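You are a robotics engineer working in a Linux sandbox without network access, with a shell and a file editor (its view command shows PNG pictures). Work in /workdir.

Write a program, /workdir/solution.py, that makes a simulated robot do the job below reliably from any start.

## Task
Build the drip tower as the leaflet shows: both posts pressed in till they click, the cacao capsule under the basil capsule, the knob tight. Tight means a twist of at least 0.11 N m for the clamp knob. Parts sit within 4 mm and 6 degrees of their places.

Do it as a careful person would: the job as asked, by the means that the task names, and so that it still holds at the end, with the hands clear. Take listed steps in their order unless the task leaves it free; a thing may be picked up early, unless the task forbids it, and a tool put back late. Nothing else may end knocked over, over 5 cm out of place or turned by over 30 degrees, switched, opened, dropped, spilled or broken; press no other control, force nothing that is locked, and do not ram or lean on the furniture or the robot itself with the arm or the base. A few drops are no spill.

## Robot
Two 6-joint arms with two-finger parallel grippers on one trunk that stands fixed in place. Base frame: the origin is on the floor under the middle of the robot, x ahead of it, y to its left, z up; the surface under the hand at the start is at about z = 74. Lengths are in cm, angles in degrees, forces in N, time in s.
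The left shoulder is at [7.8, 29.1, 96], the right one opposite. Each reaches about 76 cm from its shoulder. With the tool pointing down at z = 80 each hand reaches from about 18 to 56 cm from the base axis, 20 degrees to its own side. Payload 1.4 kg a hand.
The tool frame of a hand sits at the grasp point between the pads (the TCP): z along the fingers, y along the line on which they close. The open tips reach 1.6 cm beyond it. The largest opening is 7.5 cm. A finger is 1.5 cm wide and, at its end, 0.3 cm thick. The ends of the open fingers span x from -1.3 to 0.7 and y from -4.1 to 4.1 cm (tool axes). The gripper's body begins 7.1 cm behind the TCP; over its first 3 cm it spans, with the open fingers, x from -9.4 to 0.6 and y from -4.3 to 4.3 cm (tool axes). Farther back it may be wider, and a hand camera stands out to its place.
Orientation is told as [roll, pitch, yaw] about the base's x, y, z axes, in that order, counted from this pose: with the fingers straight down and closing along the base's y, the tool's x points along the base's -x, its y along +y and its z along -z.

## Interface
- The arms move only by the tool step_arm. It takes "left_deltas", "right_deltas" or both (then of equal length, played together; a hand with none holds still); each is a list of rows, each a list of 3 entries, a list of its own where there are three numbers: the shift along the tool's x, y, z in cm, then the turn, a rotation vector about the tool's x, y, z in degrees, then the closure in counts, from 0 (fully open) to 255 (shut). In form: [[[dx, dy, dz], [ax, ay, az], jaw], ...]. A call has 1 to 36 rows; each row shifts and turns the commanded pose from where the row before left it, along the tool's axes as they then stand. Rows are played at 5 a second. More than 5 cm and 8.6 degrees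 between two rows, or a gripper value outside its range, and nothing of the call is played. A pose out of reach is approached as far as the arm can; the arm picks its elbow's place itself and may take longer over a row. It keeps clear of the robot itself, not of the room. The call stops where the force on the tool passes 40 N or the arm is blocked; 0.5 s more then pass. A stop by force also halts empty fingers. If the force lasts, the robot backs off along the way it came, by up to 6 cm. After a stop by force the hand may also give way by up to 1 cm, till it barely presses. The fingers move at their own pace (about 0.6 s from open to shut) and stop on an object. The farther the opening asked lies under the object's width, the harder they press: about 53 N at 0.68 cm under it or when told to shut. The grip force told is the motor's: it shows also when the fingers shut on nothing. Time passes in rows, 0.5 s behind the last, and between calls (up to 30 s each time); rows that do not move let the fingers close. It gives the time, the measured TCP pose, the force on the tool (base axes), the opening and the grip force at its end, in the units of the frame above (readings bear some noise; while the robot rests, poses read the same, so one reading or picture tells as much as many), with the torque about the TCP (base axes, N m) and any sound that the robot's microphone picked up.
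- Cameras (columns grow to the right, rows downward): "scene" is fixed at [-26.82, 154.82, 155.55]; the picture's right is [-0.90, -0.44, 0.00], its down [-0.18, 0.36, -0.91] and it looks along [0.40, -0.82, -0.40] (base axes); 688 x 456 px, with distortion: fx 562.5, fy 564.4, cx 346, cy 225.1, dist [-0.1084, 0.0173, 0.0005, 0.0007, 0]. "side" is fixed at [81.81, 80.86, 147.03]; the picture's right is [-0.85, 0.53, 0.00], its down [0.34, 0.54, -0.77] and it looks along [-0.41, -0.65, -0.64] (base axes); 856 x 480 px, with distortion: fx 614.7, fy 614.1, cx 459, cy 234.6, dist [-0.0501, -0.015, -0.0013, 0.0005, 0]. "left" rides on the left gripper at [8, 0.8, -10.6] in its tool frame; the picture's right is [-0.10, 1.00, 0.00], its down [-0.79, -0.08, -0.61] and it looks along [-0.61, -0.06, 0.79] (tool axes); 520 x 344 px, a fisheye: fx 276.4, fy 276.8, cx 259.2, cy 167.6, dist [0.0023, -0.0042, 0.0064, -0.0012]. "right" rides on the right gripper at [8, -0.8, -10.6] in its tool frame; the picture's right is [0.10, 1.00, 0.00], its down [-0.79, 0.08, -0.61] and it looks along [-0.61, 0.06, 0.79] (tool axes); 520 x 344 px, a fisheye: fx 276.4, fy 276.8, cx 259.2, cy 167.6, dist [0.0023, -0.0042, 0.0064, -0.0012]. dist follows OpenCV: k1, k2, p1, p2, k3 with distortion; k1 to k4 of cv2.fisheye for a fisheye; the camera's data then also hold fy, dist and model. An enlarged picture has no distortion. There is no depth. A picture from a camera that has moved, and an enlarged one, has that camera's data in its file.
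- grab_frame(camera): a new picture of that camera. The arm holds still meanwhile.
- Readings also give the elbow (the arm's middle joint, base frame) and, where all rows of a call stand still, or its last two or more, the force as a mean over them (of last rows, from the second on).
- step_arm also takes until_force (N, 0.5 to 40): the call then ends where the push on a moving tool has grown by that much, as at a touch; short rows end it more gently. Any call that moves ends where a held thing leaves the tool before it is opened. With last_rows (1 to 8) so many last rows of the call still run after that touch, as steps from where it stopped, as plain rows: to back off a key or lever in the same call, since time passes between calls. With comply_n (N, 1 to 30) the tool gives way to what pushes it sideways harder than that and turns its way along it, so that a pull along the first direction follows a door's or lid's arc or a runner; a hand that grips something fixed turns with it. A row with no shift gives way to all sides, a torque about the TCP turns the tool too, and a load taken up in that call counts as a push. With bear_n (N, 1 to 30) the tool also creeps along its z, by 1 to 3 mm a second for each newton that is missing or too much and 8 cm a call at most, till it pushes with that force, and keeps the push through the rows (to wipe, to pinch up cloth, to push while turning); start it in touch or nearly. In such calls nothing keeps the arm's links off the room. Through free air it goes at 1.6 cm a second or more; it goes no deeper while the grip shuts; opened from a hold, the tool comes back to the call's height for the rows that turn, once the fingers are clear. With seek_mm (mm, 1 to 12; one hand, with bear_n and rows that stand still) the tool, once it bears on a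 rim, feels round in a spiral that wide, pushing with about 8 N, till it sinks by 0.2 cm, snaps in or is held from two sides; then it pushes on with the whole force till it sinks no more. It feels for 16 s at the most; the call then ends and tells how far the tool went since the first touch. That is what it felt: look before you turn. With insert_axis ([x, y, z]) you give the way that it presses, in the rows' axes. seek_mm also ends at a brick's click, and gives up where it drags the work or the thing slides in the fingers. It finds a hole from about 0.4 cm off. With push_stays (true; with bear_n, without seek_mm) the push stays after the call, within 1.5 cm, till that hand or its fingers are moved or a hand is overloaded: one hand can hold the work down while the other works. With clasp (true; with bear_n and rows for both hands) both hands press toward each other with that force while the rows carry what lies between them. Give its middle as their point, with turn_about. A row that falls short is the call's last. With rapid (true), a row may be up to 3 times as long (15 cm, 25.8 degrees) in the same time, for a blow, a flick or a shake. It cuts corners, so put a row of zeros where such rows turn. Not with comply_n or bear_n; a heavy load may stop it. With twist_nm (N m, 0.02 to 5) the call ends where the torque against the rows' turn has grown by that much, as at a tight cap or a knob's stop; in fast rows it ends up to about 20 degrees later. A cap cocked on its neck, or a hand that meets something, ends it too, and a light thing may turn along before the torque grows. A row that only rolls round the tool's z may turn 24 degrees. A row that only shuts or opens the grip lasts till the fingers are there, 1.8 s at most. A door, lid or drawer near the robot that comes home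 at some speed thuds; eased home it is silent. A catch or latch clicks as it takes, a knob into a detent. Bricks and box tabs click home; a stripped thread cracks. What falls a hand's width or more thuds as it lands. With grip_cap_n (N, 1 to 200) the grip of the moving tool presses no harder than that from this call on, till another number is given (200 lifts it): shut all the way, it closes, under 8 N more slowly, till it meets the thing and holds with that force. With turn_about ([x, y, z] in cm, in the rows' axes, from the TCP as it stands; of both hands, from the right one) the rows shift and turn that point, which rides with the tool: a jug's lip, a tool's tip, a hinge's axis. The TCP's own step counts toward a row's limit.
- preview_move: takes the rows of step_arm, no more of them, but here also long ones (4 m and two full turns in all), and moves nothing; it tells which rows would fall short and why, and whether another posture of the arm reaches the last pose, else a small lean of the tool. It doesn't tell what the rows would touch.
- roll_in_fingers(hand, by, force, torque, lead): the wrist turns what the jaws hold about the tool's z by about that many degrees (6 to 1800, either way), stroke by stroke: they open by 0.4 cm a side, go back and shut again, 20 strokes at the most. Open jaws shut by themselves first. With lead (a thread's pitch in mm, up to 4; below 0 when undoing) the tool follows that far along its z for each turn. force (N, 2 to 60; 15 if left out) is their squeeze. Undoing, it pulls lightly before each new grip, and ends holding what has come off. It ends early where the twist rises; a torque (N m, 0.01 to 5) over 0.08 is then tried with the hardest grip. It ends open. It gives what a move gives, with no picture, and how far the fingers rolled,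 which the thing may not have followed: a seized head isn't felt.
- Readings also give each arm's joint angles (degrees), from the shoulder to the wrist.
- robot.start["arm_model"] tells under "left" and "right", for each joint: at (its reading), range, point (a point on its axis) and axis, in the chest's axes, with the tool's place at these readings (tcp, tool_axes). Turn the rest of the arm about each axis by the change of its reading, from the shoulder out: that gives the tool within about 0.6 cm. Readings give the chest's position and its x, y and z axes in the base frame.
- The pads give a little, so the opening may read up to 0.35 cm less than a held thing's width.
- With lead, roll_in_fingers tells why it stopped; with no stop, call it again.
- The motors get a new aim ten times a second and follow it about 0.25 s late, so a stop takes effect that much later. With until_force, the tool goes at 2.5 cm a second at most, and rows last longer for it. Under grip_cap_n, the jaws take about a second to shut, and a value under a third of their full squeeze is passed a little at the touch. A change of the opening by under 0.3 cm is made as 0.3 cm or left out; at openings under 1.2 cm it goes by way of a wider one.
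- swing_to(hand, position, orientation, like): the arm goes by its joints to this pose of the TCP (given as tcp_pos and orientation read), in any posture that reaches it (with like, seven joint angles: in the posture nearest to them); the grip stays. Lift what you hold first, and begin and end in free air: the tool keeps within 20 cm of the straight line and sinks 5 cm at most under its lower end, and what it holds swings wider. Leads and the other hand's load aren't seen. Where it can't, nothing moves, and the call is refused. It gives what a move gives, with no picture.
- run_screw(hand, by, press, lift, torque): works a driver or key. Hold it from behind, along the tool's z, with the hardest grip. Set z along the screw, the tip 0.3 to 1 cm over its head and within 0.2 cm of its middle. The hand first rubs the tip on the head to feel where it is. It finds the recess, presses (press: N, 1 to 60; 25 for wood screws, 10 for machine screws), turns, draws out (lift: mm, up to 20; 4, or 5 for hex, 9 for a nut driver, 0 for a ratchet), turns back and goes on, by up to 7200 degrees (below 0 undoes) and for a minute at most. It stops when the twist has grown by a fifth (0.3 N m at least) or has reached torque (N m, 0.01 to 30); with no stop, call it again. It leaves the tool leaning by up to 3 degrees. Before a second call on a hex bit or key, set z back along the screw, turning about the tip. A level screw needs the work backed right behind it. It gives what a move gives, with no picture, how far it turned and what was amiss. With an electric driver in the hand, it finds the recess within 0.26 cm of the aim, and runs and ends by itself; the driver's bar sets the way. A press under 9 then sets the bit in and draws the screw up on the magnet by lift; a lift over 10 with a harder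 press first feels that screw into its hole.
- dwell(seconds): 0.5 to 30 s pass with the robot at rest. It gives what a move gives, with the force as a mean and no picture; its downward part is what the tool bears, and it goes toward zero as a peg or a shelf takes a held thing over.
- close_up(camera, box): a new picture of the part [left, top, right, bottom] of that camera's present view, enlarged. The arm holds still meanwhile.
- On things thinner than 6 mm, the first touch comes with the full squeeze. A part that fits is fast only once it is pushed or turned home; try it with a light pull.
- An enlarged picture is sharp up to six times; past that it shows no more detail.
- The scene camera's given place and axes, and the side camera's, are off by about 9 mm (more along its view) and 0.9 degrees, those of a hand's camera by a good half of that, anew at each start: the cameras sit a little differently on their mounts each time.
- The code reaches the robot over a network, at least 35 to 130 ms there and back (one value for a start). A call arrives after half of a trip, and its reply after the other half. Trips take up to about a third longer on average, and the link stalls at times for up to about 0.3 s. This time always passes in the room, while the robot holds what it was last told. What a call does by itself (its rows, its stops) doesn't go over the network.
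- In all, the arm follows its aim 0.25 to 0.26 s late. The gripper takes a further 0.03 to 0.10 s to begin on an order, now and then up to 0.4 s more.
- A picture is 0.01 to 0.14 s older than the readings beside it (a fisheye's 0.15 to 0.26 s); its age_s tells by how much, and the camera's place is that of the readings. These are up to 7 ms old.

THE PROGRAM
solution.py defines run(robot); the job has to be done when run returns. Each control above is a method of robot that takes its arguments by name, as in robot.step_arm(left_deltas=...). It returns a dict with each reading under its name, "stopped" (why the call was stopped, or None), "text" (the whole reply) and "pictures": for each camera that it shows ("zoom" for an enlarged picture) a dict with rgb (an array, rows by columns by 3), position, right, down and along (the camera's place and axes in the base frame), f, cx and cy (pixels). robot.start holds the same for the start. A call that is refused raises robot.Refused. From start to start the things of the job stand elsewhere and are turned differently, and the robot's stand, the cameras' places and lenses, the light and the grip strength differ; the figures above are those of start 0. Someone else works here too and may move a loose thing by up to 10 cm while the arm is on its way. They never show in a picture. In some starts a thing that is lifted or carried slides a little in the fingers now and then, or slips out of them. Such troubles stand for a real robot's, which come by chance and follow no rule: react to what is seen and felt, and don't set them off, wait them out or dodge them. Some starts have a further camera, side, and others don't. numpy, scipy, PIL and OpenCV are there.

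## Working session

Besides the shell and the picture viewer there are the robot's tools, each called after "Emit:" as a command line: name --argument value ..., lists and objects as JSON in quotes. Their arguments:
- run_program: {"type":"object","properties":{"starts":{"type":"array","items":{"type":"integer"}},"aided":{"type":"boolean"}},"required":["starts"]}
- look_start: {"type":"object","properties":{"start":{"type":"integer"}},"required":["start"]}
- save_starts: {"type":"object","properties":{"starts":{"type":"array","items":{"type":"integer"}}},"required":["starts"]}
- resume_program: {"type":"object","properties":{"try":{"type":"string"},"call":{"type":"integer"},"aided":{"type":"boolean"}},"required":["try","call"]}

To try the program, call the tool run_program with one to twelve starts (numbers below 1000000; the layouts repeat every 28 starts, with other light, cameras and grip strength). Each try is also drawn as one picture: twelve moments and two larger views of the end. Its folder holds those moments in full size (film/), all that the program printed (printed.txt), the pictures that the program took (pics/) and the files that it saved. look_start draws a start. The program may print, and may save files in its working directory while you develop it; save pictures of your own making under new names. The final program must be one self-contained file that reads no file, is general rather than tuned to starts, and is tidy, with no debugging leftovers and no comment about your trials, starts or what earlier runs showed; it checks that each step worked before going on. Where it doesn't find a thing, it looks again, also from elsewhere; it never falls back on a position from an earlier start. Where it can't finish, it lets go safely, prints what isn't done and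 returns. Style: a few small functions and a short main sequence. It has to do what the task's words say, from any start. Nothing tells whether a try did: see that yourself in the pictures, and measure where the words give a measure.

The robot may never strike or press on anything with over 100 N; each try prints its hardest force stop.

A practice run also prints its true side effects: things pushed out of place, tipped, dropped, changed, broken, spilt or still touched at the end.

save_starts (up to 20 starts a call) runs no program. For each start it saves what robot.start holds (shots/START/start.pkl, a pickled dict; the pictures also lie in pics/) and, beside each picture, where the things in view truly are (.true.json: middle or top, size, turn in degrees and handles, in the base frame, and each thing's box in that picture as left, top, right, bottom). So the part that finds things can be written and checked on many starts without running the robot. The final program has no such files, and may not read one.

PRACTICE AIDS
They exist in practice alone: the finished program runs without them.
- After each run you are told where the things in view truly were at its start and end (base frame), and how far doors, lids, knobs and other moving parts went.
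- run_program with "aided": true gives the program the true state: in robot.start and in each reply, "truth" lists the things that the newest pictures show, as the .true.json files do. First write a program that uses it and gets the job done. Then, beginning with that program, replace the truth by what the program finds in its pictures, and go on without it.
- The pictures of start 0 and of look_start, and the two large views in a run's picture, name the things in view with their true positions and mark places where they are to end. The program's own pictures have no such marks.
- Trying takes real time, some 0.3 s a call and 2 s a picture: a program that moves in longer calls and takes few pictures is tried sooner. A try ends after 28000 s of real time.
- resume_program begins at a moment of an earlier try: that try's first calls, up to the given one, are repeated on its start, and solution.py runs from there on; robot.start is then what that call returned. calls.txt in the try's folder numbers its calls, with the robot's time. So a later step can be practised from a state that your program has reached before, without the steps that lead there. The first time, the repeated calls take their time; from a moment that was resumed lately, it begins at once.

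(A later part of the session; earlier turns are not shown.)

```bash
cd /workdir/src; cat a_math.py b_shapes.py c_parts.py
```

```text
"""Builds the drip tower with both arms, guided by the two hand cameras.

One Kalman filter holds the pose of every part and the errors of both arms; it is fed by fitting the parts'
edges to pictures. Lengths are in cm, angles in degrees, forces in N. Poses are 4x4 matrices.
"""
import itertools
from collections import namedtuple
from contextlib import contextmanager
from functools import cached_property, lru_cache

import cv2
import numpy as np
from scipy.sparse.csgraph import dijkstra
from scipy.spatial import ConvexHull
from scipy.spatial.transform import Rotation

inv, norm = np.linalg.inv, np.linalg.norm
X, Y, Z = range(3)
TABLE = 74.0
DEG = np.pi / 180


class Trouble(Exception):
    """A step did not work."""


# ---------------------------------------------------------------- poses

def shift(x=0.0, y=0.0, z=0.0):
    T = np.zeros(np.broadcast(x, y, z).shape + (4, 4)) + np.eye(4)
    T[..., X, 3], T[..., Y, 3], T[..., Z, 3] = x, y, z
    return T


def turn(axis, degrees):
    a, i, j = np.radians(degrees), (axis + 1) % 3, (axis + 2) % 3
    T = np.zeros(np.shape(a) + (4, 4)) + np.eye(4)
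    T[..., i, i] = T[..., j, j] = np.cos(a)
    T[..., j, i], T[..., i, j] = np.sin(a), -np.sin(a)
    return T


def pose(R, p):
    T = shift(*p)
    T[:3, :3] = R
    return T


def twist(d):
    """The pose made of the shift d[:3] and the rotation vector d[3:] (radians)."""
    return pose(Rotation.from_rotvec(d[3:]).as_matrix(), d[:3])


def between(A, B):
    """The twist that takes pose A to pose B, in A's axes."""
    D = inv(A) @ B
    return np.concatenate([D[..., :3, 3], Rotation.from_matrix(D[..., :3, :3]).as_rotvec()], -1)


def apply(T, points):
    return points @ np.swapaxes(T[..., :3, :3], -1, -2) + (T[:3, 3] if T.ndim == 2 else T[..., None, :3, 3])


def adjoint(T):
    """Maps a twist in T's axes to one in the base frame."""
    R = T[:3, :3]
    return np.block([[R, np.cross(T[:3, 3], R.T).T], [np.zeros((3, 3)), R]])


def heading(T):
    return np.degrees(np.arctan2(T[..., Y, X], T[..., X, X]))


def lean(T):
    return np.degrees(np.arccos(np.clip(T[..., Z, Z], -1, 1)))


def wrap(degrees, period=360):
    return (degrees + period / 2) % period - period / 2


def spread(sideways, up, tilt, yaw):
    """Standard deviations of a pose, from cm and degrees."""
    return np.array([sideways, sideways, up, tilt * DEG, tilt * DEG, yaw * DEG])


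def pointing(azimuth, tilt):
    """A tool that points down, leaning forward by tilt toward azimuth."""
    return turn(Z, azimuth) @ turn(Y, 180 - np.asarray(tilt, float))


# ---------------------------------------------------------------- kinematics of one arm (side: left 1, right -1)

LOWER = np.array([-148, -88, 18, -88, 2, -118.])
UPPER = np.array([173, 118, 175, 88, 178, 118.])
JOINT_AXES = (Z, Y, Y, Y, X, Z)
UPPER_ARM, FOREARM, WRIST_LINK, ELBOW_BEND = 26.4, 25.225, 7.4, 13.77
WRIST_TO_TOOL = shift(4.4, 0, 16.63)


def shoulder(side):
    return shift(6, 30 * side, 96)


def senses(side):
    return np.array([-side, 1, 1, 1, -side, -side])


def links(side, q):
    """The frames behind the six joints and the tool's frame, seen from the shoulder."""
    angles = (q - [0, 0, ELBOW_BEND, -ELBOW_BEND, 90, 0]) * senses(side)
    steps = shift(), shift(2), shift(z=UPPER_ARM), shift(z=FOREARM), shift(z=WRIST_LINK), shift()
    frames = [np.eye(4)]
    for j, (step, axis) in enumerate(zip(steps, JOINT_AXES)):
        frames.append(frames[-1] @ step @ turn(axis, angles[..., j]))
    return np.stack(frames[1:] + [frames[-1] @ WRIST_TO_TOOL], -3)


def joint_lines(side, frames):
    """A point on each joint's axis, and the axis."""
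    axes = np.stack([frames[..., j, :3, axis] for j, axis in enumerate(JOINT_AXES)], -2)
    return frames[..., :6, :3, 3], axes * senses(side)[:, None]


def solve_joints(side, T):
    """The joint angles for the tool pose T seen from the shoulder; nan where it is out of reach."""
    x, y, z = np.moveaxis((T @ inv(WRIST_TO_TOOL))[..., :3, 3], -1, 0)
    swing = np.arctan2(y, x)
    M = turn(Z, -np.degrees(swing)) @ T
    pitch = np.arctan2(M[..., X, Z], M[..., Z, Z]) % (2 * np.pi)
    r, z = np.hypot(x, y) - 2 - WRIST_LINK * np.sin(pitch), z - WRIST_LINK * np.cos(pitch)
    k = (r * r + z * z - UPPER_ARM ** 2 - FOREARM ** 2) / (2 * UPPER_ARM * FOREARM)
    elbow = np.arccos(np.where(np.abs(k) <= 1, k, np.nan))
    lift = np.arctan2(r, z) - np.arctan2(FOREARM * np.sin(elbow), UPPER_ARM + FOREARM * np.cos(elbow))
    angles = np.stack([swing, lift, elbow, pitch - lift - elbow, -np.arcsin(np.clip(M[..., Y, Z], -1, 1)),
                       np.arctan2(M[..., Y, X], M[..., Y, Y])], -1)
    return np.degrees(angles) * senses(side) + [0, 0, ELBOW_BEND, -ELBOW_BEND, 90, 0]


def joint_room(q):
    """How far the joints are from their limits; negative where q can't be reached."""
    return np.nan_to_num(np.minimum(q - LOWER, UPPER - q).min(-1), nan=-99)


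def gravity_levers(side, q):
    """The lever of the hand's weight about each joint, in units of 30 cm."""
    frames = links(side, q)
    points, axes = joint_lines(side, frames)
    return -np.cross(axes, (frames[..., 5, :, :] @ shift(z=7))[..., None, :3, 3] - points)[..., Z] / 30


# ---------------------------------------------------------------- shapes

def corners(width, depth, z, x=0.0):
    return np.array([[x + i * width / 2, j * depth / 2, z] for i, j in ((1, 1), (-1, 1), (-1, -1), (1, -1))])


def ring(radius, z, x=0.0, count=20):
    a = np.arange(count) * 2 * np.pi / count
    return np.c_[x + radius * np.cos(a), radius * np.sin(a), np.full(count, z)]


class Solid:
    """The convex hull of some cross-sections, perhaps with an upright bore at x."""

    def __init__(self, sections, bore=0.0, x=0.0):
        self.sections, self.vertices, self.bore, self.x = np.array(sections), np.vstack(sections), bore, x
        planes = ConvexHull(self.vertices).equations
        self.planes = planes[np.unique(planes.round(3), axis=0, return_index=True)[1]]
        self.middle = (self.vertices.min(0) + self.vertices.max(0)) / 2
        self.radius = norm(self.vertices - self.middle, axis=1).max()

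    def distance(self, points):
        outside = (points @ self.planes[:, :3].T + self.planes[:, 3]).max(1)
        return np.maximum(outside, self.bore - np.hypot(points[:, X] - self.x, points[:, Y])) if self.bore else outside

    def hides(self, points, eye, grow):
        """Which lines of sight from the points to the eye pass through the solid, grown by a margin."""
        rays, hidden = eye - points, np.zeros(len(points), bool)
        nearest = np.clip(((self.middle - points) * rays).sum(1) / (rays * rays).sum(1), 0, 1)
        close = norm(points + nearest[:, None] * rays - self.middle, axis=1) < self.radius + abs(grow)
        if close.any():
            points, rays = points[close], rays[close]
            slope = rays @ self.planes[:, :3].T + 1e-12
            t = (grow - self.planes[:, 3] - points @ self.planes[:, :3].T) / slope
            ends = np.where(slope < 0, t, 0).max(1).clip(0), np.where(slope > 0, t, 1).min(1).clip(None, 1)
            off_axis = np.max([norm((points + t[:, None] * rays)[:, :2] - [self.x, 0], axis=1) for t in ends], 0)
            hidden[close] = (ends[0] < ends[1]) & (off_axis > (self.bore - grow if self.bore else -1))
        return hidden


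class Shape:
    """A thing's sharp edges (points with directions), round walls and solids, in its own frame.

    symmetry tells in how many turns about its z it looks the same; 24 stands for a round thing.
    faint scales the contrast that is asked of its edges.
    """

    def __init__(self, symmetry=24, faint=1.0):
        self.points, self.directions, self.faces = np.zeros((0, 3)), np.zeros((0, 3)), np.zeros((0, 2, 3))
        self.walls, self.solids, self.symmetry, self.faint = [], [], symmetry, faint

    def edge(self, points, directions, faces=0):
        """An edge that is given the normals of its two faces shows only where it is part of the silhouette."""
        self.points = np.vstack([self.points, points])
        self.directions = np.vstack([self.directions, np.broadcast_to(directions, points.shape)])
        self.faces = np.vstack([self.faces, np.broadcast_to(faces, (len(points), 2, 3))])
        return self

    def line(self, a, b, count=8):
        a, b = np.array(a, float), np.array(b, float)
        return self.edge(a + np.outer(np.linspace(.12, .88, count), b - a), (b - a) / norm(b - a))

    def circle(self, radius, z, x=0.0, slopes=()):
        count = 4 * int(3 + 2.3 * radius)
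        faces = np.stack([ring(np.sin(a), -np.cos(a), 0, count) for a in slopes], 1) if len(slopes) else 0
        return self.edge(ring(radius, z, x, count), np.cross([0, 0, 1], ring(1, 0, 0, count)), faces)

    def rectangle(self, width, depth, z, x=0.0, count=8):
        c = corners(width, depth, z, x)
        for i in range(4):
            self.line(c[i], c[i - 1], count)
        return self

    def solid(self, *sections, **options):
        self.solids.append(Solid(sections, **options))
        return self

    def block(self, width, depth, low, high, x=0.0, count=8, ends=(1, 1), uprights=None, bore=0.0, at=0.0):
        foot, top = corners(width, depth, low, x), corners(width, depth, high, x)
        for a, b in zip(foot, top):
            self.line(a, b, uprights or max(3, count // 2))
        for z in np.compress(ends, (low, high)):
            self.rectangle(width, depth, z, x, count)
        return self.solid(foot, top, bore=bore, x=at)

    def lathe(self, *profile, sharp=(), joined=(), x=0.0, bore=0.0, pitch=.4):
        """A round convex body; profile lists its rims (radius, z) upward. Sharp ones show as lines, joined ones never."""
        slopes = np.r_[0, np.arctan2(*np.diff(profile, axis=0).T[::-1]), np.pi]
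        for i, (radius, z) in enumerate(profile):
            if i not in joined:
                self.circle(radius, z, x, () if i in sharp else slopes[i:i + 2])
        self.walls += [(x, a, b, round((b[1] - a[1]) / pitch)) for a, b in zip(profile, profile[1:]) if b[1] - a[1] > pitch]
        return self.solid(*[ring(radius, z, x) for radius, z in profile], x=x, bore=bore)

    def outline(self, eye):
        """The edges and the walls' silhouettes as seen from the eye."""
        shows = np.einsum('nij,nj->ni', self.faces, eye - self.points).prod(1) <= 0
        view = Shape().edge(self.points[shows], self.directions[shows])
        for x, (r0, z0), (r1, z1), count in self.walls:
            k = (r0 + (r1 - r0) * (eye[Z] - z0) / (z1 - z0)) / np.hypot(eye[X] - x, eye[Y])
            for side in (1, -1) if abs(k) < 1 else ():
                a = np.arctan2(eye[Y], eye[X] - x) + side * np.arccos(k)
                view.line(*[(x + r * np.cos(a), r * np.sin(a), z) for r, z in ((r0, z0), (r1, z1))], count)
        return view.points, view.directions

    @cached_property
    def skin(self):
        """Points spread over the solids, for clearance checks."""
        layers = []
        for solid in self.solids:
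            sections = solid.sections[:, ::1 + solid.sections.shape[1] // 20]
            for foot, top in zip(sections, sections[1:]):
                layers += list(np.linspace(foot, top, 2 + int(norm(top[0] - foot[0]) / 2)))
        return np.unique(np.vstack(layers), axis=0)

    @cached_property
    def bounds(self):
        """The middle of a ball that holds the shape, and its radius."""
        middle = (self.skin.min(0) + self.skin.max(0)) / 2
        return middle, norm(self.skin - middle, axis=1).max()


# ---------------------------------------------------------------- the gripper, in the tool's frame

FINGER_OUTLINE = np.array([[-5, .21, -3.67], [-.73, -.01, 1.29], [.67, -.01, 1.47], [.72, .27, 1.46],
                           [.66, .78, -1.17], [.66, 2.38, -4.97]])
FINGER_SECTIONS = (1.5, -.65, .28), (-1.2, -2.9, .8), (-3.7, -5.4, 1.9), (-5, -9.4, 2.4), (-6.4, -9.4, 2.1)
PAD = shift(.05, 0, 1.1)


def camera_mount(side):
    """The hand camera's pose in the tool's frame, as drawn."""
    axes = [[-.0975 * side, -.787, -.6093], [.9952, -.077 * side, -.06 * side], [0, -.6122, .7907]]
    return pose(Rotation.from_matrix(axes).as_matrix(), (7.95, .775 * side, -10.585))


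def finger_sections(width, side):
    """Cross-sections of one finger from tip to root (height, back edge and thickness in FINGER_SECTIONS)."""
    return np.array([[[x, side * (width / 2 + y), z] for x in (.7, back) for y in (0, thick)]
                     for z, back, thick in FINGER_SECTIONS])


@lru_cache(256)
def gripper_shape(width):
    shape = Shape()
    for side in (1, -1):
        outline = (FINGER_OUTLINE + [0, width / 2, 0]) * [1, side, 1]
        for a, b, count in zip(outline, outline[1:], (12, 4, 2, 7, 10)):
            shape.line(a, b, count)
        sections = finger_sections(width, side)
        shape.solid(*sections[:2]).solid(*sections[1::2]).solid(*sections[3:])
    shape.solid(corners(10.2, 9.4, -5.9, -4.4), corners(10.2, 9.4, -9, -4.4))
    return shape.solid(ring(3.2, -9, -4.4), ring(4.5, -26, -4.4))


def gripper_balls(width):
    """Balls (middle and radius) that stand for the hand in clearance checks."""
    points = []
    for side in (1, -1):
        sections = finger_sections(width, side)
        points += [np.linspace(a, b, n, endpoint=False) for a, b, n in zip(sections, sections[1:], (4, 2, 1, 1))]
        points += [(sections[1:, :2] + sections[1:, 2:]) / 2]
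    points = np.vstack([p.reshape(-1, 3) for p in points])
    body = [(x, y, -7.6, 2.1) for x in (-.9, -4.4, -7.9) for y in (-3, 0, 3)]
    wrist = [(-4.4, 0, -11.5, 3.6), (-4.4, 0, -16.6, 4.4), (-9, 0, -16.6, 4)]
    camera = [(.5, 0, -12.3, 1.4), (3, 0, -12.3, 1.4), (5.5, 0, -12.3, 1.6), (8.3, 0, -11.8, 2.5)]
    return np.vstack([np.c_[points, np.zeros(len(points))], body, wrist, camera])


# ---------------------------------------------------------------- the parts; z counts from a part's foot

BASE, FLASK, FUNNEL, GLASS, FILTER = 'tower base', 'small flask', 'drip funnel', 'infusion glass', 'stem filter'
CACAO, BASIL, SPREADER, KNOB = 'cacao capsule', 'basil capsule', 'drip spreader', 'clamp knob'
LONG_POST, SHORT_POST, SMALL_ARM, LARGE_ARM = 'long post', 'short post', 'small ring arm', 'large ring arm'
RESERVOIR, LID, NEEDLE = 'rum reservoir', 'reservoir lid', 'valve needle'
FUNNEL_RACK, POST_RACK = 'funnel rack', 'post rack'

RECESS_X, SOCKET_X, ARM_REACH = 3.5, -5, 8.5


def ring_arm(outer, inner):
    """The origin lies under the middle of the collar, and x points to the ring."""
    shape = Shape(1).block(3.2, 3.2, 0, 1.59, count=5, bore=1.1).rectangle(1.96, 1.96, 1.55, count=4)
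    shape.lathe((outer, 0), (outer, .98), sharp=(0, 1), x=ARM_REACH, bore=inner)
    shape.circle(inner, 0, ARM_REACH).circle(inner + .03, .93, ARM_REACH)
    for y, z in itertools.product((-.9, .9), (0, .98)):
        shape.line((1.6, y, z), (ARM_REACH - outer, y, z))
    return shape.solid(corners(3.6, 1.8, 0, 3.3), corners(3.6, 1.8, .98, 3.3))


def beaker(radius, height, level):
    """A glass with a nozzle underneath, and a flange from that level up."""
    shape = Shape(faint=.5).lathe((.2, 0), (.5, .65), (.5, .9), joined=[2])
    shape.lathe((radius - .28, .9), (radius, 1.18), (radius, height), sharp=[2])
    shape.lathe((radius + .39, level), (radius + .39, level + .48), bore=radius)
    return shape.circle(radius + .02, level).circle(radius + .02, level + .48)


def cover(radius, plug, hole):
    shape = Shape(faint=.7).lathe((plug - .17, 0), (plug, .25), (plug, .6), joined=[2])
    return shape.lathe((radius, .6), (radius, 1.5), (radius - .1, 1.6), sharp=[1]).circle(hole, 1.6)


def post(peg, foot, shoulder_at, top):
    shape = Shape(4).block(2.8, 2.8, foot, shoulder_at, count=5, uprights=12)
    return shape.block(1.9, 1.9, shoulder_at, top, count=4).block(peg, peg, 0, foot, count=3, ends=(1, 0))


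def capsule():
    return Shape(faint=.7).lathe((2.04, 0), (2.18, .14), (2.18, 2.17), sharp=[2]).circle(.39, 2.17)


SHAPES = {
    BASE: Shape(1).block(20, 11.6, 0, 3, count=20, uprights=4, ends=(0, 1), bore=3.1, at=RECESS_X)
                  .rectangle(20, 11.6, 2.4, count=20).circle(3, 2.87, RECESS_X).circle(3.13, 3, RECESS_X)
                  .rectangle(1.42, 1.42, 2.93, SOCKET_X, 4),
    FLASK: Shape(faint=.4).lathe((2.72, 0), (2.89, .19), (2.89, 3.62), (1.6, 5.4), joined=[3])
                          .lathe((1.6, 5.4), (1.6, 6.5), sharp=[1], joined=[0]).circle(1.33, 6.5),
    FUNNEL: Shape(faint=.7).lathe((1.05, 0), (1.2, .28), (1.2, .9), joined=[2]).lathe((1.79, .9), (1.79, 1.2), joined=[1])
                           .lathe((1.79, 1.2), (2.5, 2.1), (2.5, 3.1), sharp=[2], joined=[0]),
    GLASS: beaker(2.6, 6.9, 3.4),
    RESERVOIR: beaker(2.9, 7.4, 3.2),
    FILTER: Shape().lathe((2.04, 0), (2.2, .16), (2.2, .36), (2.06, .5))
                   .lathe((.295, .5), (.295, 6.95), (.13, 7.25), joined=(0, 1)),
    CACAO: capsule(),
    BASIL: capsule(),
    SPREADER: cover(2.64, 2.25, .55),
    LID: cover(2.9, 2.55, .35),
    KNOB: Shape().lathe((1.39, 0), (1.39, 1.3), joined=[1])
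                 .lathe((1.45, 1.3), (1.56, 1.4), (1.56, 2.45), (1.43, 2.59), sharp=[3], joined=(0, 1)),
    NEEDLE: Shape().lathe((.06, 0), (.24, .6), (.24, 6.4), joined=(1, 2))
                   .lathe((.78, 6.4), (.875, 6.5), (.875, 7.9), (.78, 8)),
    LONG_POST: post(1.39, 2.06, 13.57, 15.19).rectangle(1.22, 1.22, 15.17, count=4),
    SHORT_POST: post(1.11, 1.99, 10.35, 11.77).lathe((.35, 11.77), (.35, 13.07), joined=[0]),
    SMALL_ARM: ring_arm(3.48, 2.73),
    LARGE_ARM: ring_arm(3.79, 3.03),
    FUNNEL_RACK: Shape(1).block(26.04, 8.4, 0, 4.45, -10.02, 16, ends=(0, 1), uprights=5)
                        .circle(2.73, 4.45, -9.02).circle(3.02, 4.45, -18.81),
    POST_RACK: Shape(1).block(19, 5.58, 0, 4.47, count=16, ends=(0, 1), uprights=5),
}
RACKED = {FUNNEL_RACK: {FUNNEL: shift(z=3.6)},
          POST_RACK: {LONG_POST: shift(-6.5, 0, 2.45), SHORT_POST: shift(z=2.45), NEEDLE: shift(6.55, 0, .5)}}
```

```bash
cd /workdir/src; cat d_world.py e_vision.py
```

```text
# ---------------------------------------------------------------- the estimate of arms and things

class Belief:
    """A Kalman filter over six-vectors: small errors of poses, and joint offsets."""

    def __init__(self):
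        self.guesses, self.cov = [], np.zeros((0, 0))

    def add(self, guess, sigma):
        guess.at = slice(len(self.cov), len(self.cov) + 6)
        self.guesses.append(guess)
        self.cov = np.pad(self.cov, (0, 6))
        self.loosen(guess, sigma)
        return guess

    def loosen(self, guess, sigma):
        self.cov[guess.at, guess.at] += np.diag(np.square(sigma))

    def shake(self, things, T, sigma):
        """The things may have moved together, by sigma in level axes at the origin of T."""
        J = np.zeros((len(self.cov), 6))
        for thing in things:
            J[thing.at] = adjoint(inv(thing.pose) @ shift(*T[:3, 3])) * sigma
        self.cov += J @ J.T

    def renew(self, guess, J):
        """From now on the error of guess is J times the errors held so far."""
        rows = J @ self.cov
        self.cov[guess.at], self.cov[:, guess.at] = rows, rows.T
        self.cov[guess.at, guess.at] = rows @ J.T

    def slopes(self, *terms):
        """The 6 x n matrix that holds each (guess, 6 x 6 block) of terms in that guess's columns."""
        J = np.zeros((6, len(self.cov)))
        for guess, block in terms:
            J[:, guess.at] += block
        return J

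    @contextmanager
    def trial(self):
        """Whatever is taken to be so within the block is forgotten after it."""
        cov, states = self.cov.copy(), [dict(vars(guess)) for guess in self.guesses]
        try:
            yield
        finally:
            self.cov = cov
            for guess, state in zip(self.guesses, states):
                vars(guess).update(state)

    def update(self, residual, noise):
        """residual() gives the measured less the expected twist, and its slopes. Surprises count for less."""
        total = np.zeros(len(self.cov))
        error, J = residual()
        noise = noise * max(1, error @ np.linalg.solve(J @ self.cov @ J.T + noise, error) / 15) ** 2
        for _ in range(4):
            error, J = residual()
            gain = self.cov @ J.T @ inv(J @ self.cov @ J.T + noise)
            step = gain @ (error + J @ total) - total
            total += step
            for guess in self.guesses:
                guess.nudge(step[guess.at])
            if norm(J @ step) < .02:
                break
        self.cov -= gain @ (J @ self.cov)
        self.cov = (self.cov + self.cov.T) / 2


class Offsets:
    def __init__(self, value):
        self.value = np.array(value, float)

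    def nudge(self, step):
        self.value = self.value + step


class Frame:
    def __init__(self, T):
        self.T = T

    def nudge(self, step):
        self.T = self.T @ twist(step)


class ArmModel:
    """Where an arm's tool and camera truly are, given its joint readings q."""
    WOBBLE = spread(.04, .04, .06, .1)

    def __init__(self, belief, side):
        self.belief, self.side, self.q, self.width = belief, side, np.zeros(6), 7.5
        self.root = belief.add(Frame(shoulder(side)), spread(1.2, 1.0, .9, .9))
        self.zero = belief.add(Offsets(np.zeros(6)), [1.2, 1.2, 1.2, 3, 3, 3])
        self.sag = belief.add(Offsets([0, .37, 0, .5, 1.25, 0]), [0, .15, .15, .25, .3, 0])
        self.wobble = belief.add(Frame(np.eye(4)), self.WOBBLE)
        self.mount = belief.add(Frame(camera_mount(side)), spread(.4, .6, .45, .45))

    def set_joints(self, q):
        """The part of the error that follows no rule fades as the posture changes."""
        keep = np.exp(-np.abs(q - self.q).max() / 12)
        self.q, self.wobble.T = q, twist(keep * between(np.eye(4), self.wobble.T))
        self.belief.renew(self.wobble, self.belief.slopes((self.wobble, keep * np.eye(6))))
        self.belief.loosen(self.wobble, self.WOBBLE * np.sqrt(1 - keep ** 2))

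    def frames(self, q):
        true = q + self.zero.value + self.sag.value * gravity_levers(self.side, q)
        return self.root.T @ links(self.side, true)

    def tool_at(self, q):
        return self.frames(q)[..., 6, :, :] @ self.wobble.T

    def joints_for(self, T):
        q = solve_joints(self.side, inv(self.root.T) @ T @ inv(self.wobble.T)) - self.zero.value
        return q - self.sag.value * gravity_levers(self.side, q)

    @property
    def pose(self):
        return self.tool_at(self.q)

    @property
    def camera(self):
        return self.pose @ self.mount.T

    def slopes(self):
        points, axes = joint_lines(self.side, self.frames(self.q))
        joints = np.c_[np.cross(points, axes), axes].T * DEG
        return self.belief.slopes((self.root, adjoint(self.root.T)), (self.zero, joints),
                                  (self.sag, joints * gravity_levers(self.side, self.q)),
                                  (self.wobble, adjoint(self.pose)))

    def camera_slopes(self):
        return self.slopes() + self.belief.slopes((self.mount, adjoint(self.camera)))


class Thing(Frame):
    """A part or a rack. Its pose T counts from the hand that holds it, else from the robot's base."""

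    def __init__(self, belief, name, shape):
        super().__init__(np.eye(4))
        self.belief, self.name, self.shape, self.holder, self.known = belief, name, shape, None, False
        belief.add(self, np.zeros(6))

    @property
    def pose(self):
        return self.holder.pose @ self.T if self.holder else self.T

    @property
    def middle(self):
        return apply(self.pose, self.shape.bounds[0])

    def slopes(self):
        return self.belief.slopes((self, adjoint(self.pose))) + (self.holder.slopes() if self.holder else 0)

    def put(self, T, sigma, like=None, holder=None):
        """Take the thing to be at T, as far off as the thing or arm named by like, and by sigma more."""
        J = (like.slopes() if like else self.belief.slopes()) - (holder.slopes() if holder else 0)
        self.belief.renew(self, adjoint(inv(T)) @ J)
        self.T, self.holder, self.known = inv(holder.pose) @ T if holder else T, holder, True
        self.shake(sigma)

    def shake(self, sigma):
        self.belief.shake([self], shift(*self.middle), sigma)


# ---------------------------------------------------------------- fitting edges to pictures

class Picture:
    def __init__(self, rgb, focal, centre, fisheye=None):
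        self.rgb, self.focal, self.centre, self.fisheye = rgb, np.array(focal), np.array(centre), fisheye
        self.size = np.array(rgb.shape[1::-1])

    def pixels(self, points):
        """Where points in the camera's frame show."""
        flat, depth = points[..., :2], points[..., 2:]
        if self.fisheye is None:
            return flat / np.maximum(depth, 1e-3) * self.focal + self.centre
        radius = norm(flat, axis=-1, keepdims=True) + 1e-9
        angle = np.arctan2(radius, depth)
        return flat / radius * angle * np.polyval([*self.fisheye[3::-1], 1], angle ** 2) * self.focal + self.centre

    def shows(self, pixels, border=3):
        return ((pixels > border) & (pixels < self.size - 1 - border)).all(-1)

    def mask(self, solids, T):
        """An image that is 0 on and near the border and the solids at pose T, and 1 elsewhere."""
        mask = np.ones(self.size[::-1], np.uint8)
        for solid in solids:
            points = apply(T, solid.vertices)
            if points[:, Z].min() > 0:
                cv2.fillConvexPoly(mask, cv2.convexHull(self.pixels(points).clip(-3000, 3000).astype(np.int32)), 0)
        return cv2.erode(mask, np.ones((9, 9), np.uint8), borderValue=0)

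    @cached_property
    def half(self):
        return Picture(cv2.pyrDown(self.rgb), self.focal / 2, self.centre / 2, self.fisheye)

    @cached_property
    def smooth(self):
        return cv2.GaussianBlur(self.rgb.astype(np.float32), (0, 0), .7)

    @cached_property
    def field(self):
        return edge_field(cv2.GaussianBlur(self.smooth, (0, 0), .8))

    def sample(self, pixels):
        pixels = pixels.astype(np.float32)
        return cv2.remap(self.smooth, pixels[..., X], pixels[..., Y], cv2.INTER_LINEAR, borderMode=cv2.BORDER_REPLICATE)

    def crossings(self, pixels, normals, reach, faint):
        """How far along each normal the clearest edges within reach lie, and how clear they are (0 to 1)."""
        steps = np.arange(-reach - 2, reach + 3)
        across, along = pixels[:, None] + steps[:, None] * normals[:, None], normals[:, None, ::-1] * [1, -1]
        before, middle, after = (self.sample(across + k * along) for k in (-2, 0, 2))
        profile = (before + middle + after) / 3
        slope = norm(profile[:, 2:] - profile[:, :-2], axis=2) / 2
        left, here, right = slope[:, :-2], slope[:, 1:-1], slope[:, 2:]
        contrast = here / (faint * (1.6 + .03 * profile[:, 2:-2].mean(2)) + .25 * norm(after - before, axis=2)[:, 2:-2])
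        peak = (here > left) & (here >= right) & (contrast > .5) & self.shows(across[:, 2:-2])
        places = steps[2:-2] + peak * .5 * (left - right) / np.minimum(left - 2 * here + right, -1e-6)
        clear = peak * contrast ** 2 / (1 + contrast ** 2)
        best = np.argsort(-clear, axis=1)[:, :2 + reach // 3]
        return np.take_along_axis(places, best, 1), np.take_along_axis(clear, best, 1)

    def best_shift(self, pixels, normals, reach):
        """The shift of a whole outline, up to reach pixels, at which it meets the most edges."""
        field, size, score = np.pad(self.field, ((reach, reach), (reach, reach), (0, 0))), 2 * reach + 1, 0
        for (x, y), direction in zip(np.round(pixels).astype(int), doubled(normals)):
            score = score + field[y:y + size, x:x + size] @ direction
        steps = np.arange(-reach, reach + 1)
        score = score * (1 - .15 * (steps ** 2 + steps[:, None] ** 2) / reach ** 2)
        return steps[list(np.unravel_index(score.argmax(), score.shape))][::-1]


def edge_field(image, floor=1.5):
    """Per pixel, the edge's normal with its angle doubled, and a length near 1 where the edge is clear."""
    gx, gy = cv2.Sobel(image, -1, 1, 0, scale=1 / 8), cv2.Sobel(image, -1, 0, 1, scale=1 / 8)
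    xx, xy, yy = (np.einsum('ijk,ijk->ij', a, b) for a, b in ((gx, gx), (gx, gy), (gy, gy)))
    return np.dstack([xx - yy, 2 * xy]) / (xx + yy + (floor + .03 * image[..., 1]) ** 2)[..., None]


def doubled(normals):
    return np.c_[normals[:, X] ** 2 - normals[:, Y] ** 2, 2 * normals[:, X] * normals[:, Y]].astype(np.float32)


def project(picture, T, points, directions):
    """Pixels and normals of a shape's edge points at pose T, and how they move along the normal as T twists."""
    moved = picture.pixels(apply(T, points + 1e-3 * np.r_[np.zeros((1, 3)), np.eye(3)][:, None]))
    slopes = np.moveaxis(moved[1:] - moved[0], 0, 1) * 1e3
    tangents = np.einsum('ni,nij->nj', directions, slopes)
    normals = tangents[:, ::-1] * [-1, 1] / (norm(tangents, axis=1, keepdims=True) + 1e-9)
    push = np.einsum('nij,nj->ni', slopes, normals)
    return moved[0], normals, np.c_[push, np.cross(points, push)]


def hidden(points, eye, screens):
    """Which points the screens, each a shape with its pose and a margin, hide from the eye."""
    out = np.zeros(len(points), bool)
    for shape, T, grow in screens:
        back = inv(T)
        local, local_eye = apply(back, points), apply(back, eye)
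        for solid in shape.solids:
            out |= solid.hides(local, local_eye, grow)
    return out


def visible_edges(picture, shape, T, screens):
    """The edge points of a shape that show in the picture. All poses count from the camera."""
    eye = inv(T)[:3, 3]
    points, directions = shape.outline(eye)
    sight = (points - eye) / norm(points - eye, axis=1, keepdims=True)
    keep = picture.shows(picture.pixels(apply(T, points))) & (np.abs((sight * directions).sum(1)) < .97)
    points, directions = points[keep], directions[keep]
    keep = ~hidden(apply(T, points), np.zeros(3), screens)
    return points[keep], directions[keep]


class Fit:
    """The pose T, from the camera, at which a shape's edges best meet those of a picture.

    It starts from a guess with covariance prior. score (0 to 1) tells how well they meet, and count on how many
    points; info is what the picture alone tells about the pose.
    """
    STARTS = np.random.default_rng(0).normal(size=(64, 6)) * np.linspace(0, 1.6, 64)[:, None]

    def __init__(self, picture, shape, guess, prior, screens, self_hiding=True):
        self.T, self.score, self.count, self.info = guess, 0.0, 0, np.zeros((6, 6))
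        self.guess, self.stiffness, self.faint = guess, inv(prior + 1e-10 * np.eye(6)), shape.faint
        for stage in range(2):
            own = [(shape, self.T, -.03)] * self_hiding
            self.edges = visible_edges(picture, shape, self.T, screens + own)
            self.count = len(self.edges[0])
            if self.count < 10:
                self.score = 0.0
                return
            if stage:
                self.refine(picture, 3, 64)
                self.refine(picture, 0, 1)
            else:
                self.search(picture, prior)

    def search(self, picture, prior):
        """Finds the shape roughly, in a picture as coarse as the doubt calls for."""
        pixels, _, J = project(picture, self.T, *self.edges)
        doubt = np.sqrt(np.percentile(((J @ prior) * J).sum(1), 90))
        while doubt > 5 and np.ptp(pixels, axis=0).max() > 70:
            picture, pixels, doubt = picture.half, pixels / 2, doubt / 2
        if doubt > 2:
            pixels, normals, J = project(picture, self.T, *self.edges)
            inside = picture.shows(pixels, 0)
            offsets = normals @ picture.best_shift(pixels[inside], normals[inside], int(min(3 * doubt + 2, 60)))
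            self.T = self.T @ twist(np.linalg.solve(J.T @ J + self.stiffness, J.T @ offsets))
            self.refine(picture, 3, 32)

    def refine(self, picture, scatter, starts):
        """Lets the edges settle from several starts, scattered by up to so many pixels, and keeps the best end."""
        pixels, normals, J = project(picture, self.T, *self.edges)
        places, clear = picture.crossings(pixels, normals, 4 + 3 * scatter, self.faint)
        gone = between(self.guess, self.T)
        moves = self.STARTS[:starts] @ np.linalg.cholesky(inv(self.stiffness + J.T @ J / len(J) / (scatter ** 2 + .01))).T
        for sigma in (2, 2, 1.5, 1.2, 1, 1, 1)[3 * (starts == 1):]:
            shifts = moves @ J.T
            gaps = places - shifts[..., None]
            weights = clear * np.exp(-.5 * (gaps / sigma) ** 2)
            total = weights.sum(2)
            sure, offsets = total / (total + .15), (weights * gaps).sum(2) / (total + 1e-9)
            info = .5 * (J.T * sure[:, None]) @ J
            pull = .55 * (sure * offsets) @ J - (gone + moves) @ self.stiffness
            moves = moves + np.linalg.solve(info + self.stiffness, pull[..., None])[..., 0]
        scores = (sure * np.exp(-.25 * offsets ** 2)).mean(1) / .85
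        best = np.argmax(scores - .004 * (((gone + moves) @ self.stiffness) * (gone + moves)).sum(1))
        self.T, self.score, self.info = self.T @ twist(moves[best]), scores[best], info[best]

    def noise(self):
        """The covariance of the measured pose, allowing for small errors in the shape's measures."""
        points = self.edges[0]
        middle = points.mean(0)
        size, sight = norm(points - middle, axis=1).mean(), middle - inv(self.T)[:3, 3]
        floor = np.diag(np.r_[[.012] * 3, [.012 / size] * 3] ** 2)
        floor[:3, :3] += np.outer(sight, sight) * (.015 / size) ** 2
        lever = adjoint(shift(*middle))
        return inv(self.info + np.diag([1e-3] * 3 + [1e-1] * 3)) + lever @ floor @ lever.T

    def remainder(self):
        """The twist by which the guess has held the fit back."""
        pull = self.stiffness @ between(self.guess, self.T)
        return np.linalg.solve(self.info + np.diag([1e-3] * 3 + [1e-1] * 3), pull)


def as_picture(data):
    fisheye = data['dist'] if data.get('model') == 'fisheye' else None
    return Picture(np.asarray(data['rgb']), (data['f'], data.get('fy', data['f'])), (data['cx'], data['cy']), fisheye)
```

```bash
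cd /workdir/src; cat f_scene.py g_arm.py
```

```text
# ---------------------------------------------------------------- the scene: what is where, and what is in the way

TRUNK = Shape().solid(corners(24, 100, 84, 1), corners(24, 100, 97, 1))
CAMERA_BOOM = Shape().solid(corners(3, 3.6, -10.4, 8.3), corners(3, 3.6, -13.6, 8.3)).solid(
    corners(7, 1.4, -11.6, 3.5), corners(7, 1.4, -13, 3.5))
LIMBS = [Shape().solid(ring(3.8, -3, count=8), ring(3.8, length + 3, count=8)) for length in (UPPER_ARM, FOREARM)]
FOREARM_BALLS = np.array([[0, 0, z, 4.2] for z in np.linspace(3, FOREARM, 5)])
SEEN = .55


class View:
    """A picture from one arm's camera, with the postures of both arms at that moment."""

    def __init__(self, arm, picture, arms):
        self.arm, self.picture, self.postures = arm, picture, [(a, a.q, a.width) for a in arms]
        self.q, self.width = arm.q, arm.width

    @property
    def camera(self):
        return self.arm.frames(self.q)[6] @ self.arm.mount.T

    @cached_property
    def free(self):
        """A mask of the pixels that neither the hand nor the picture's border spoils."""
        mask = self.picture.mask(gripper_shape(round(self.width, 1)).solids[:-1], inv(self.arm.mount.T))
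        mask[int(self.picture.pixels(np.array([0, .5, 1]))[Y]):] = 0
        return mask

    def __enter__(self):
        self.now = [(arm, arm.q, arm.width) for arm, _, _ in self.postures]
        self.restore(self.postures)

    def __exit__(self, *_):
        self.restore(self.now)

    @staticmethod
    def restore(postures):
        for arm, q, arm.width in postures:
            arm.set_joints(q)


class Scene:
    def __init__(self):
        self.belief, self.arms, self.built, self.at_rest = Belief(), [], [], True
        self.things = {name: Thing(self.belief, name, shape) for name, shape in SHAPES.items()}

    def __getitem__(self, name):
        return self.things[name]

    def known(self, but=()):
        return [thing for thing in self.things.values() if thing.known and thing not in but]

    def loose(self, but=()):
        """The parts that lie on the table by themselves."""
        return [thing for thing in self.known([*but, *self.built]) if not thing.holder and thing.name != BASE
                and thing.name not in RACKED and apply(thing.pose, thing.shape.skin)[:, Z].min() < TABLE + .3]

    @staticmethod
    def arm_shapes(arm):
        frames = arm.frames(arm.q)
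        return [(gripper_shape(round(arm.width, 1)), arm.pose), (CAMERA_BOOM, arm.pose), *zip(LIMBS, frames[1:3])]

    def screens(self, arm, but=()):
        """All that may hide something from the arm's camera, with poses from that camera."""
        back = inv(arm.camera)
        screens = [(thing.shape, back @ thing.pose, .04) for thing in self.known(but)]
        for other in self.arms:
            shapes = self.arm_shapes(other)
            screens += [(shape, back @ T, .12) for shape, T in (shapes[:1] if other is arm else shapes)]
        return screens

    def furniture(self, but=()):
        """The things that no hand holds, and the robot's trunk, as shapes with poses."""
        return [(thing.shape, thing.pose) for thing in self.known(but) if not thing.holder] + [(TRUNK, np.eye(4))]

    def obstacles(self, arm):
        """All that the arm must keep clear of."""
        load = [(thing.shape, thing.pose) for thing in self.known() if thing.holder is arm.other]
        return self.furniture() + self.arm_shapes(arm.other) + load

    def relative(self, arm, thing):
        """The thing's pose from the arm's camera, and the slopes of its error."""
        return inv(arm.camera) @ thing.pose, adjoint(inv(thing.pose)) @ (thing.slopes() - arm.camera_slopes())

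    def fit(self, arm, picture, thing):
        T, J = self.relative(arm, thing)
        return Fit(picture, thing.shape, T, J @ self.belief.cov @ J.T, self.screens(arm, [thing]))

    def absorb(self, arm, thing, fit):
        def residual():
            T, J = self.relative(arm, thing)
            return between(T, fit.T) + fit.remainder(), J
        self.belief.update(residual, fit.noise())

    def watch(self, arm, picture, things):
        """Corrects the estimate by those of the things that show where they are expected. Returns their fits."""
        fits = {}
        for thing in things:
            fits[thing] = fit = self.fit(arm, picture, thing)
            if fit.score > SEEN:
                self.absorb(arm, thing, fit)
        return fits

    def watch_fingers(self, arm, picture):
        """Corrects the camera's place on the hand by the fingers' outline."""
        def relative():
            return inv(arm.mount.T), self.belief.slopes((arm.mount, -adjoint(arm.mount.T)))

        def residual():
            T, J = relative()
            return between(T, fit.T) + fit.remainder(), J
        T, J = relative()
        fit = Fit(picture, gripper_shape(arm.width), T, J @ self.belief.cov @ J.T, [], self_hiding=False)
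        if fit.score > .7:
            self.belief.update(residual, fit.noise() + np.diag(spread(.04, .04, .15, .15) ** 2))
        return fit.score > .7


def clearance(balls, obstacles, table=True):
    """For each row of balls (middle and radius), the least distance to the obstacles; at most 4 cm."""
    points, radii = balls[..., :3].reshape(-1, 3), balls[..., 3].ravel()
    gaps = np.minimum(points[:, Z] - TABLE if table else np.inf, radii + 4)
    for shape, T in obstacles:
        middle, radius = shape.bounds
        near = np.flatnonzero(np.square(points - apply(T, middle)).sum(1) < np.square(radius + gaps))
        if len(near):
            local = apply(inv(T), points[near])
            gaps[near] = np.min([gaps[near]] + [solid.distance(local) for solid in shape.solids], 0)
    return (gaps - radii).reshape(balls.shape[:-1]).min(-1)


def carry(T, balls):
    """The balls moved to each of the poses T."""
    points = apply(T, balls[:, :3])
    return np.concatenate([points, np.broadcast_to(balls[:, 3:], points.shape[:-1] + (1,))], -1)


def as_balls(points):
    return np.c_[points, np.zeros(len(points))]


# ---------------------------------------------------------------- moving an arm

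TRAVEL = np.array([.8, .8, .6, .45, .35, .22])        # cm of the hand's travel per degree of each joint
STIFFNESS = np.array([90, 90, 90, 13, 10, 10]) * DEG  # N m per degree
SLACK = np.array([.5, .9, .9, 1, 1, 1])               # degrees that surely overcome a joint's friction
FULL_OPENING = 7.5


class Dropped(Trouble):
    """What the hand held has left it."""


def extent(moves):
    """The size of twists in cm, with two degrees counting as one cm."""
    return np.maximum(norm(moves[..., :3], axis=-1), norm(moves[..., 3:], axis=-1) / DEG / 2)


def eased(length):
    """Fractions of a move that starts and ends gently and has steps of at most 1 / length."""
    u = np.linspace(0, 1, 1 + int(np.ceil(1.3 * length + 1e-6)))[1:]
    return u - .3 * np.sin(2 * np.pi * u) / (2 * np.pi)


class Arm(ArmModel):
    def __init__(self, robot, scene, name):
        super().__init__(scene.belief, 1 if name == 'left' else -1)
        self.robot, self.scene, self.name, self.opening, self.bias = robot, scene, name, FULL_OPENING, np.zeros(6)
        self.random = np.random.default_rng(0)
        scene.arms.append(self)
        self.read(robot.start)
        self.command, self.lens = self.q, as_picture(robot.start['pictures'][name])

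    @property
    def other(self):
        return next(arm for arm in self.scene.arms if arm is not self)

    @property
    def held(self):
        return next((thing for thing in self.scene.known() if thing.holder is self), None)

    @property
    def home(self):
        return shift(30, 47 * self.side, 102) @ pointing(30 * self.side, 20)

    def read(self, reply):
        R = Rotation.from_euler('xyz', reply[self.name + '_orientation'], degrees=True).as_matrix()
        self.read_pose(pose(R, reply[self.name + '_tcp_pos']) @ pointing(0, 0))
        self.width, self.squeeze = reply[self.name + '_gripper_width'], reply[self.name + '_finger_force']

    def read_pose(self, T):
        q = solve_joints(self.side, inv(shoulder(self.side)) @ T)
        if np.isfinite(q).all():
            self.set_joints(q)

    def play(self, path, **options):
        """Sends the joint readings of path as rows. Returns the last reply."""
        jaw = int(round(255 * (1 - np.clip(self.opening / FULL_OPENING, 0, 1))))
        for first in range(0, len(path), 36):
            chunk = np.vstack([self.command, path[first:first + 36]])
            tools = links(self.side, chunk)[:, 6]
            rows = [[d[:3].tolist(), np.degrees(d[3:]).tolist(), jaw] for d in between(tools[:-1], tools[1:])]
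            reply = self.robot.step_arm(**{self.name + '_deltas': rows}, **options)
            for arm in self.scene.arms:
                arm.read(reply)
            self.command, self.scene.at_rest = chunk[-1], False
            if reply['stopped']:
                self.command, self.bias = self.q, np.zeros(6)
                raise (Dropped if 'left the tool' in reply['stopped'] else Trouble)(reply['stopped'])
        return reply

    def by_joints(self, a, b, step):
        """A path from posture a to posture b on which the tool makes about step cm a row."""
        tools = links(self.side, np.linspace(a, b, 9))[:, 6]
        return a + np.outer(eased(8 * extent(between(tools[:-1], tools[1:])).max() / step), b - a)

    def slide(self, T, step=1.0):
        """Moves the tool straight to T, about step cm a row. Returns the last reply."""
        start = self.tool_at(self.command)
        move = between(start, self.tool_at(self.reach(T) + self.bias))
        return self.play(self.reach(np.array([start @ twist(u * move) for u in eased(extent(move) / step)])))

    def reach(self, T):
        q = self.joints_for(T)
        if np.min(joint_room(q)) < 0:
            raise Trouble(f'the {self.name} arm cannot reach that far')
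        return q

    def aim(self, T, step=1.0):
        """Slides to T through free air, and learns how far friction and weight hold the joints back on such a way."""
        self.slide(T, step)
        self.bias = self.bias + self.reach(T) - self.q

    def drop_to(self, T):
        """Comes down to T from a little higher. Every joint runs as it did last time, so its lag is known."""
        goal = self.reach(T)
        away = self.reach(shift(z=1.2) @ T) - goal
        far = goal + self.bias + np.where(away < -.05, -1, 1) * np.maximum(np.abs(away), SLACK)
        self.play(np.vstack([self.by_joints(self.command, far, 1), far, self.by_joints(far, goal + self.bias, .4)]))
        self.bias = self.bias + goal - self.q

    def levers(self):
        """Maps a force (N) and a torque (N m) at the pads to how far the joints give, in degrees."""
        points, axes = joint_lines(self.side, self.frames(self.q))
        return np.c_[np.cross(axes, (self.pose @ PAD)[:3, 3] - points) / 100, axes] / STIFFNESS[:, None]

    @property
    def effort(self):
        """The force and torque that the hand exerts, judged by how far the joints trail their command."""
        levers = self.levers() * STIFFNESS[:, None]
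        return np.linalg.solve(levers.T @ levers + 2e-4 * np.eye(6), levers.T @ (STIFFNESS * (self.command - self.q)))

    def push(self, T, effort, step=1.0):
        """Aims at T while exerting this force and torque."""
        self.bias = self.levers() @ effort
        return self.slide(T, step)

    def relax(self):
        self.push(self.pose, np.zeros(6))

    def set_opening(self, opening, **options):
        self.opening = opening
        self.play(np.array([self.command] * 2), **options)

    def balls(self, q, width):
        frames = self.frames(q)
        return np.concatenate([carry(frames[..., 6, :, :], gripper_balls(width)),
                               carry(frames[..., 2, :, :], FOREARM_BALLS)], -2)

    def room(self, q, obstacles):
        """The clearance of the arm and its load at the postures q."""
        widths = {round(self.width, 1)} | (set() if self.held else {self.opening})
        balls = [self.balls(q, width) for width in widths]
        if self.held:
            balls.append(carry(self.tool_at(q) @ self.held.T, as_balls(self.held.shape.skin)))
        return clearance(np.concatenate(balls, -2), obstacles)

    def route(self, goal, margin):
        """Corners of a way to the posture goal that keeps a margin, except close to its ends."""
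        obstacles, ends = self.scene.obstacles(self), np.array([self.q, goal])
        moves = [(shift(z=up), back) for up in (3, 8, 15, 24) for back in (0, 5, 13)]
        tools = [lift @ shift(*-back * outward) @ T for T in self.tool_at(ends) for lift, back in moves
                 for outward in [np.r_[(T - self.root.T)[:2, 3] / norm((T - self.root.T)[:2, 3]), 0]]]
        near = self.joints_for(np.array(tools + [self.home]))
        near = near[joint_room(near) > 2]
        mixed = self.random.dirichlet(np.full(len(near), .05), 40) @ near + self.random.normal(0, 9, (40, 6))
        vias = np.vstack([near, mixed[joint_room(mixed) > 2]])
        nodes = np.vstack([ends, vias[self.room(vias, obstacles) > margin]])
        costs = norm((nodes[:, None] - nodes) * TRAVEL, axis=2) + 3
        tight, checked = self.room(ends, obstacles), set()
        while True:
            total, previous = dijkstra(costs, indices=1, return_predecessors=True)
            if not np.isfinite(total[0]):
                return None
            way = [0]
            while way[-1] != 1:
                way.append(previous[way[-1]])
            for a, b in set(zip(way, way[1:])) - checked:
                q = np.linspace(nodes[a], nodes[b], int(costs[a, b] / 1.2))
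                need = np.min(tight - .15 + .08 * margin * norm((q[:, None] - ends) * TRAVEL, axis=2), 1)
                if (self.room(q, obstacles) < np.minimum(need, margin)).any():
                    costs[a, b] = costs[b, a] = np.inf
                    break
                checked.add((a, b))
            else:
                return nodes[way[1:]]

    def travel(self, T):
        """Moves the tool to T round all that is known."""
        goal = self.reach(T)
        for margin in (3, 2, 1.2):
            way = self.route(goal, margin)
            if way is not None:
                self.bias = np.zeros(6)
                return self.play(np.vstack([self.by_joints(a, b, 3.5) for a, b in zip([self.command, *way], way)]))
        raise Trouble(f'there is no free way for the {self.name} arm')

    def park(self):
        if extent(between(self.pose, self.home)) > 3:
            self.travel(self.home)

    def rest(self, seconds):
        reply, self.scene.at_rest = self.robot.dwell(seconds=seconds), True
        for arm in self.scene.arms:
            arm.read(reply)

    def snap(self, box=None):
        """A view from the hand's camera, of all it sees or enlarged from a box."""
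        if not self.scene.at_rest:
            self.rest(.5)
        reply = (self.robot.grab_frame(camera=self.name) if box is None else
                 self.robot.close_up(camera=self.name, box=[int(b) for b in box]))
        data = next(iter(reply['pictures'].values()))
        axes = Rotation.from_matrix(np.c_[data['right'], data['down'], data['along']]).as_matrix()
        self.read_pose(pose(axes, data['position']) @ inv(camera_mount(self.side)))
        return View(self, as_picture(data), self.scene.arms)
```

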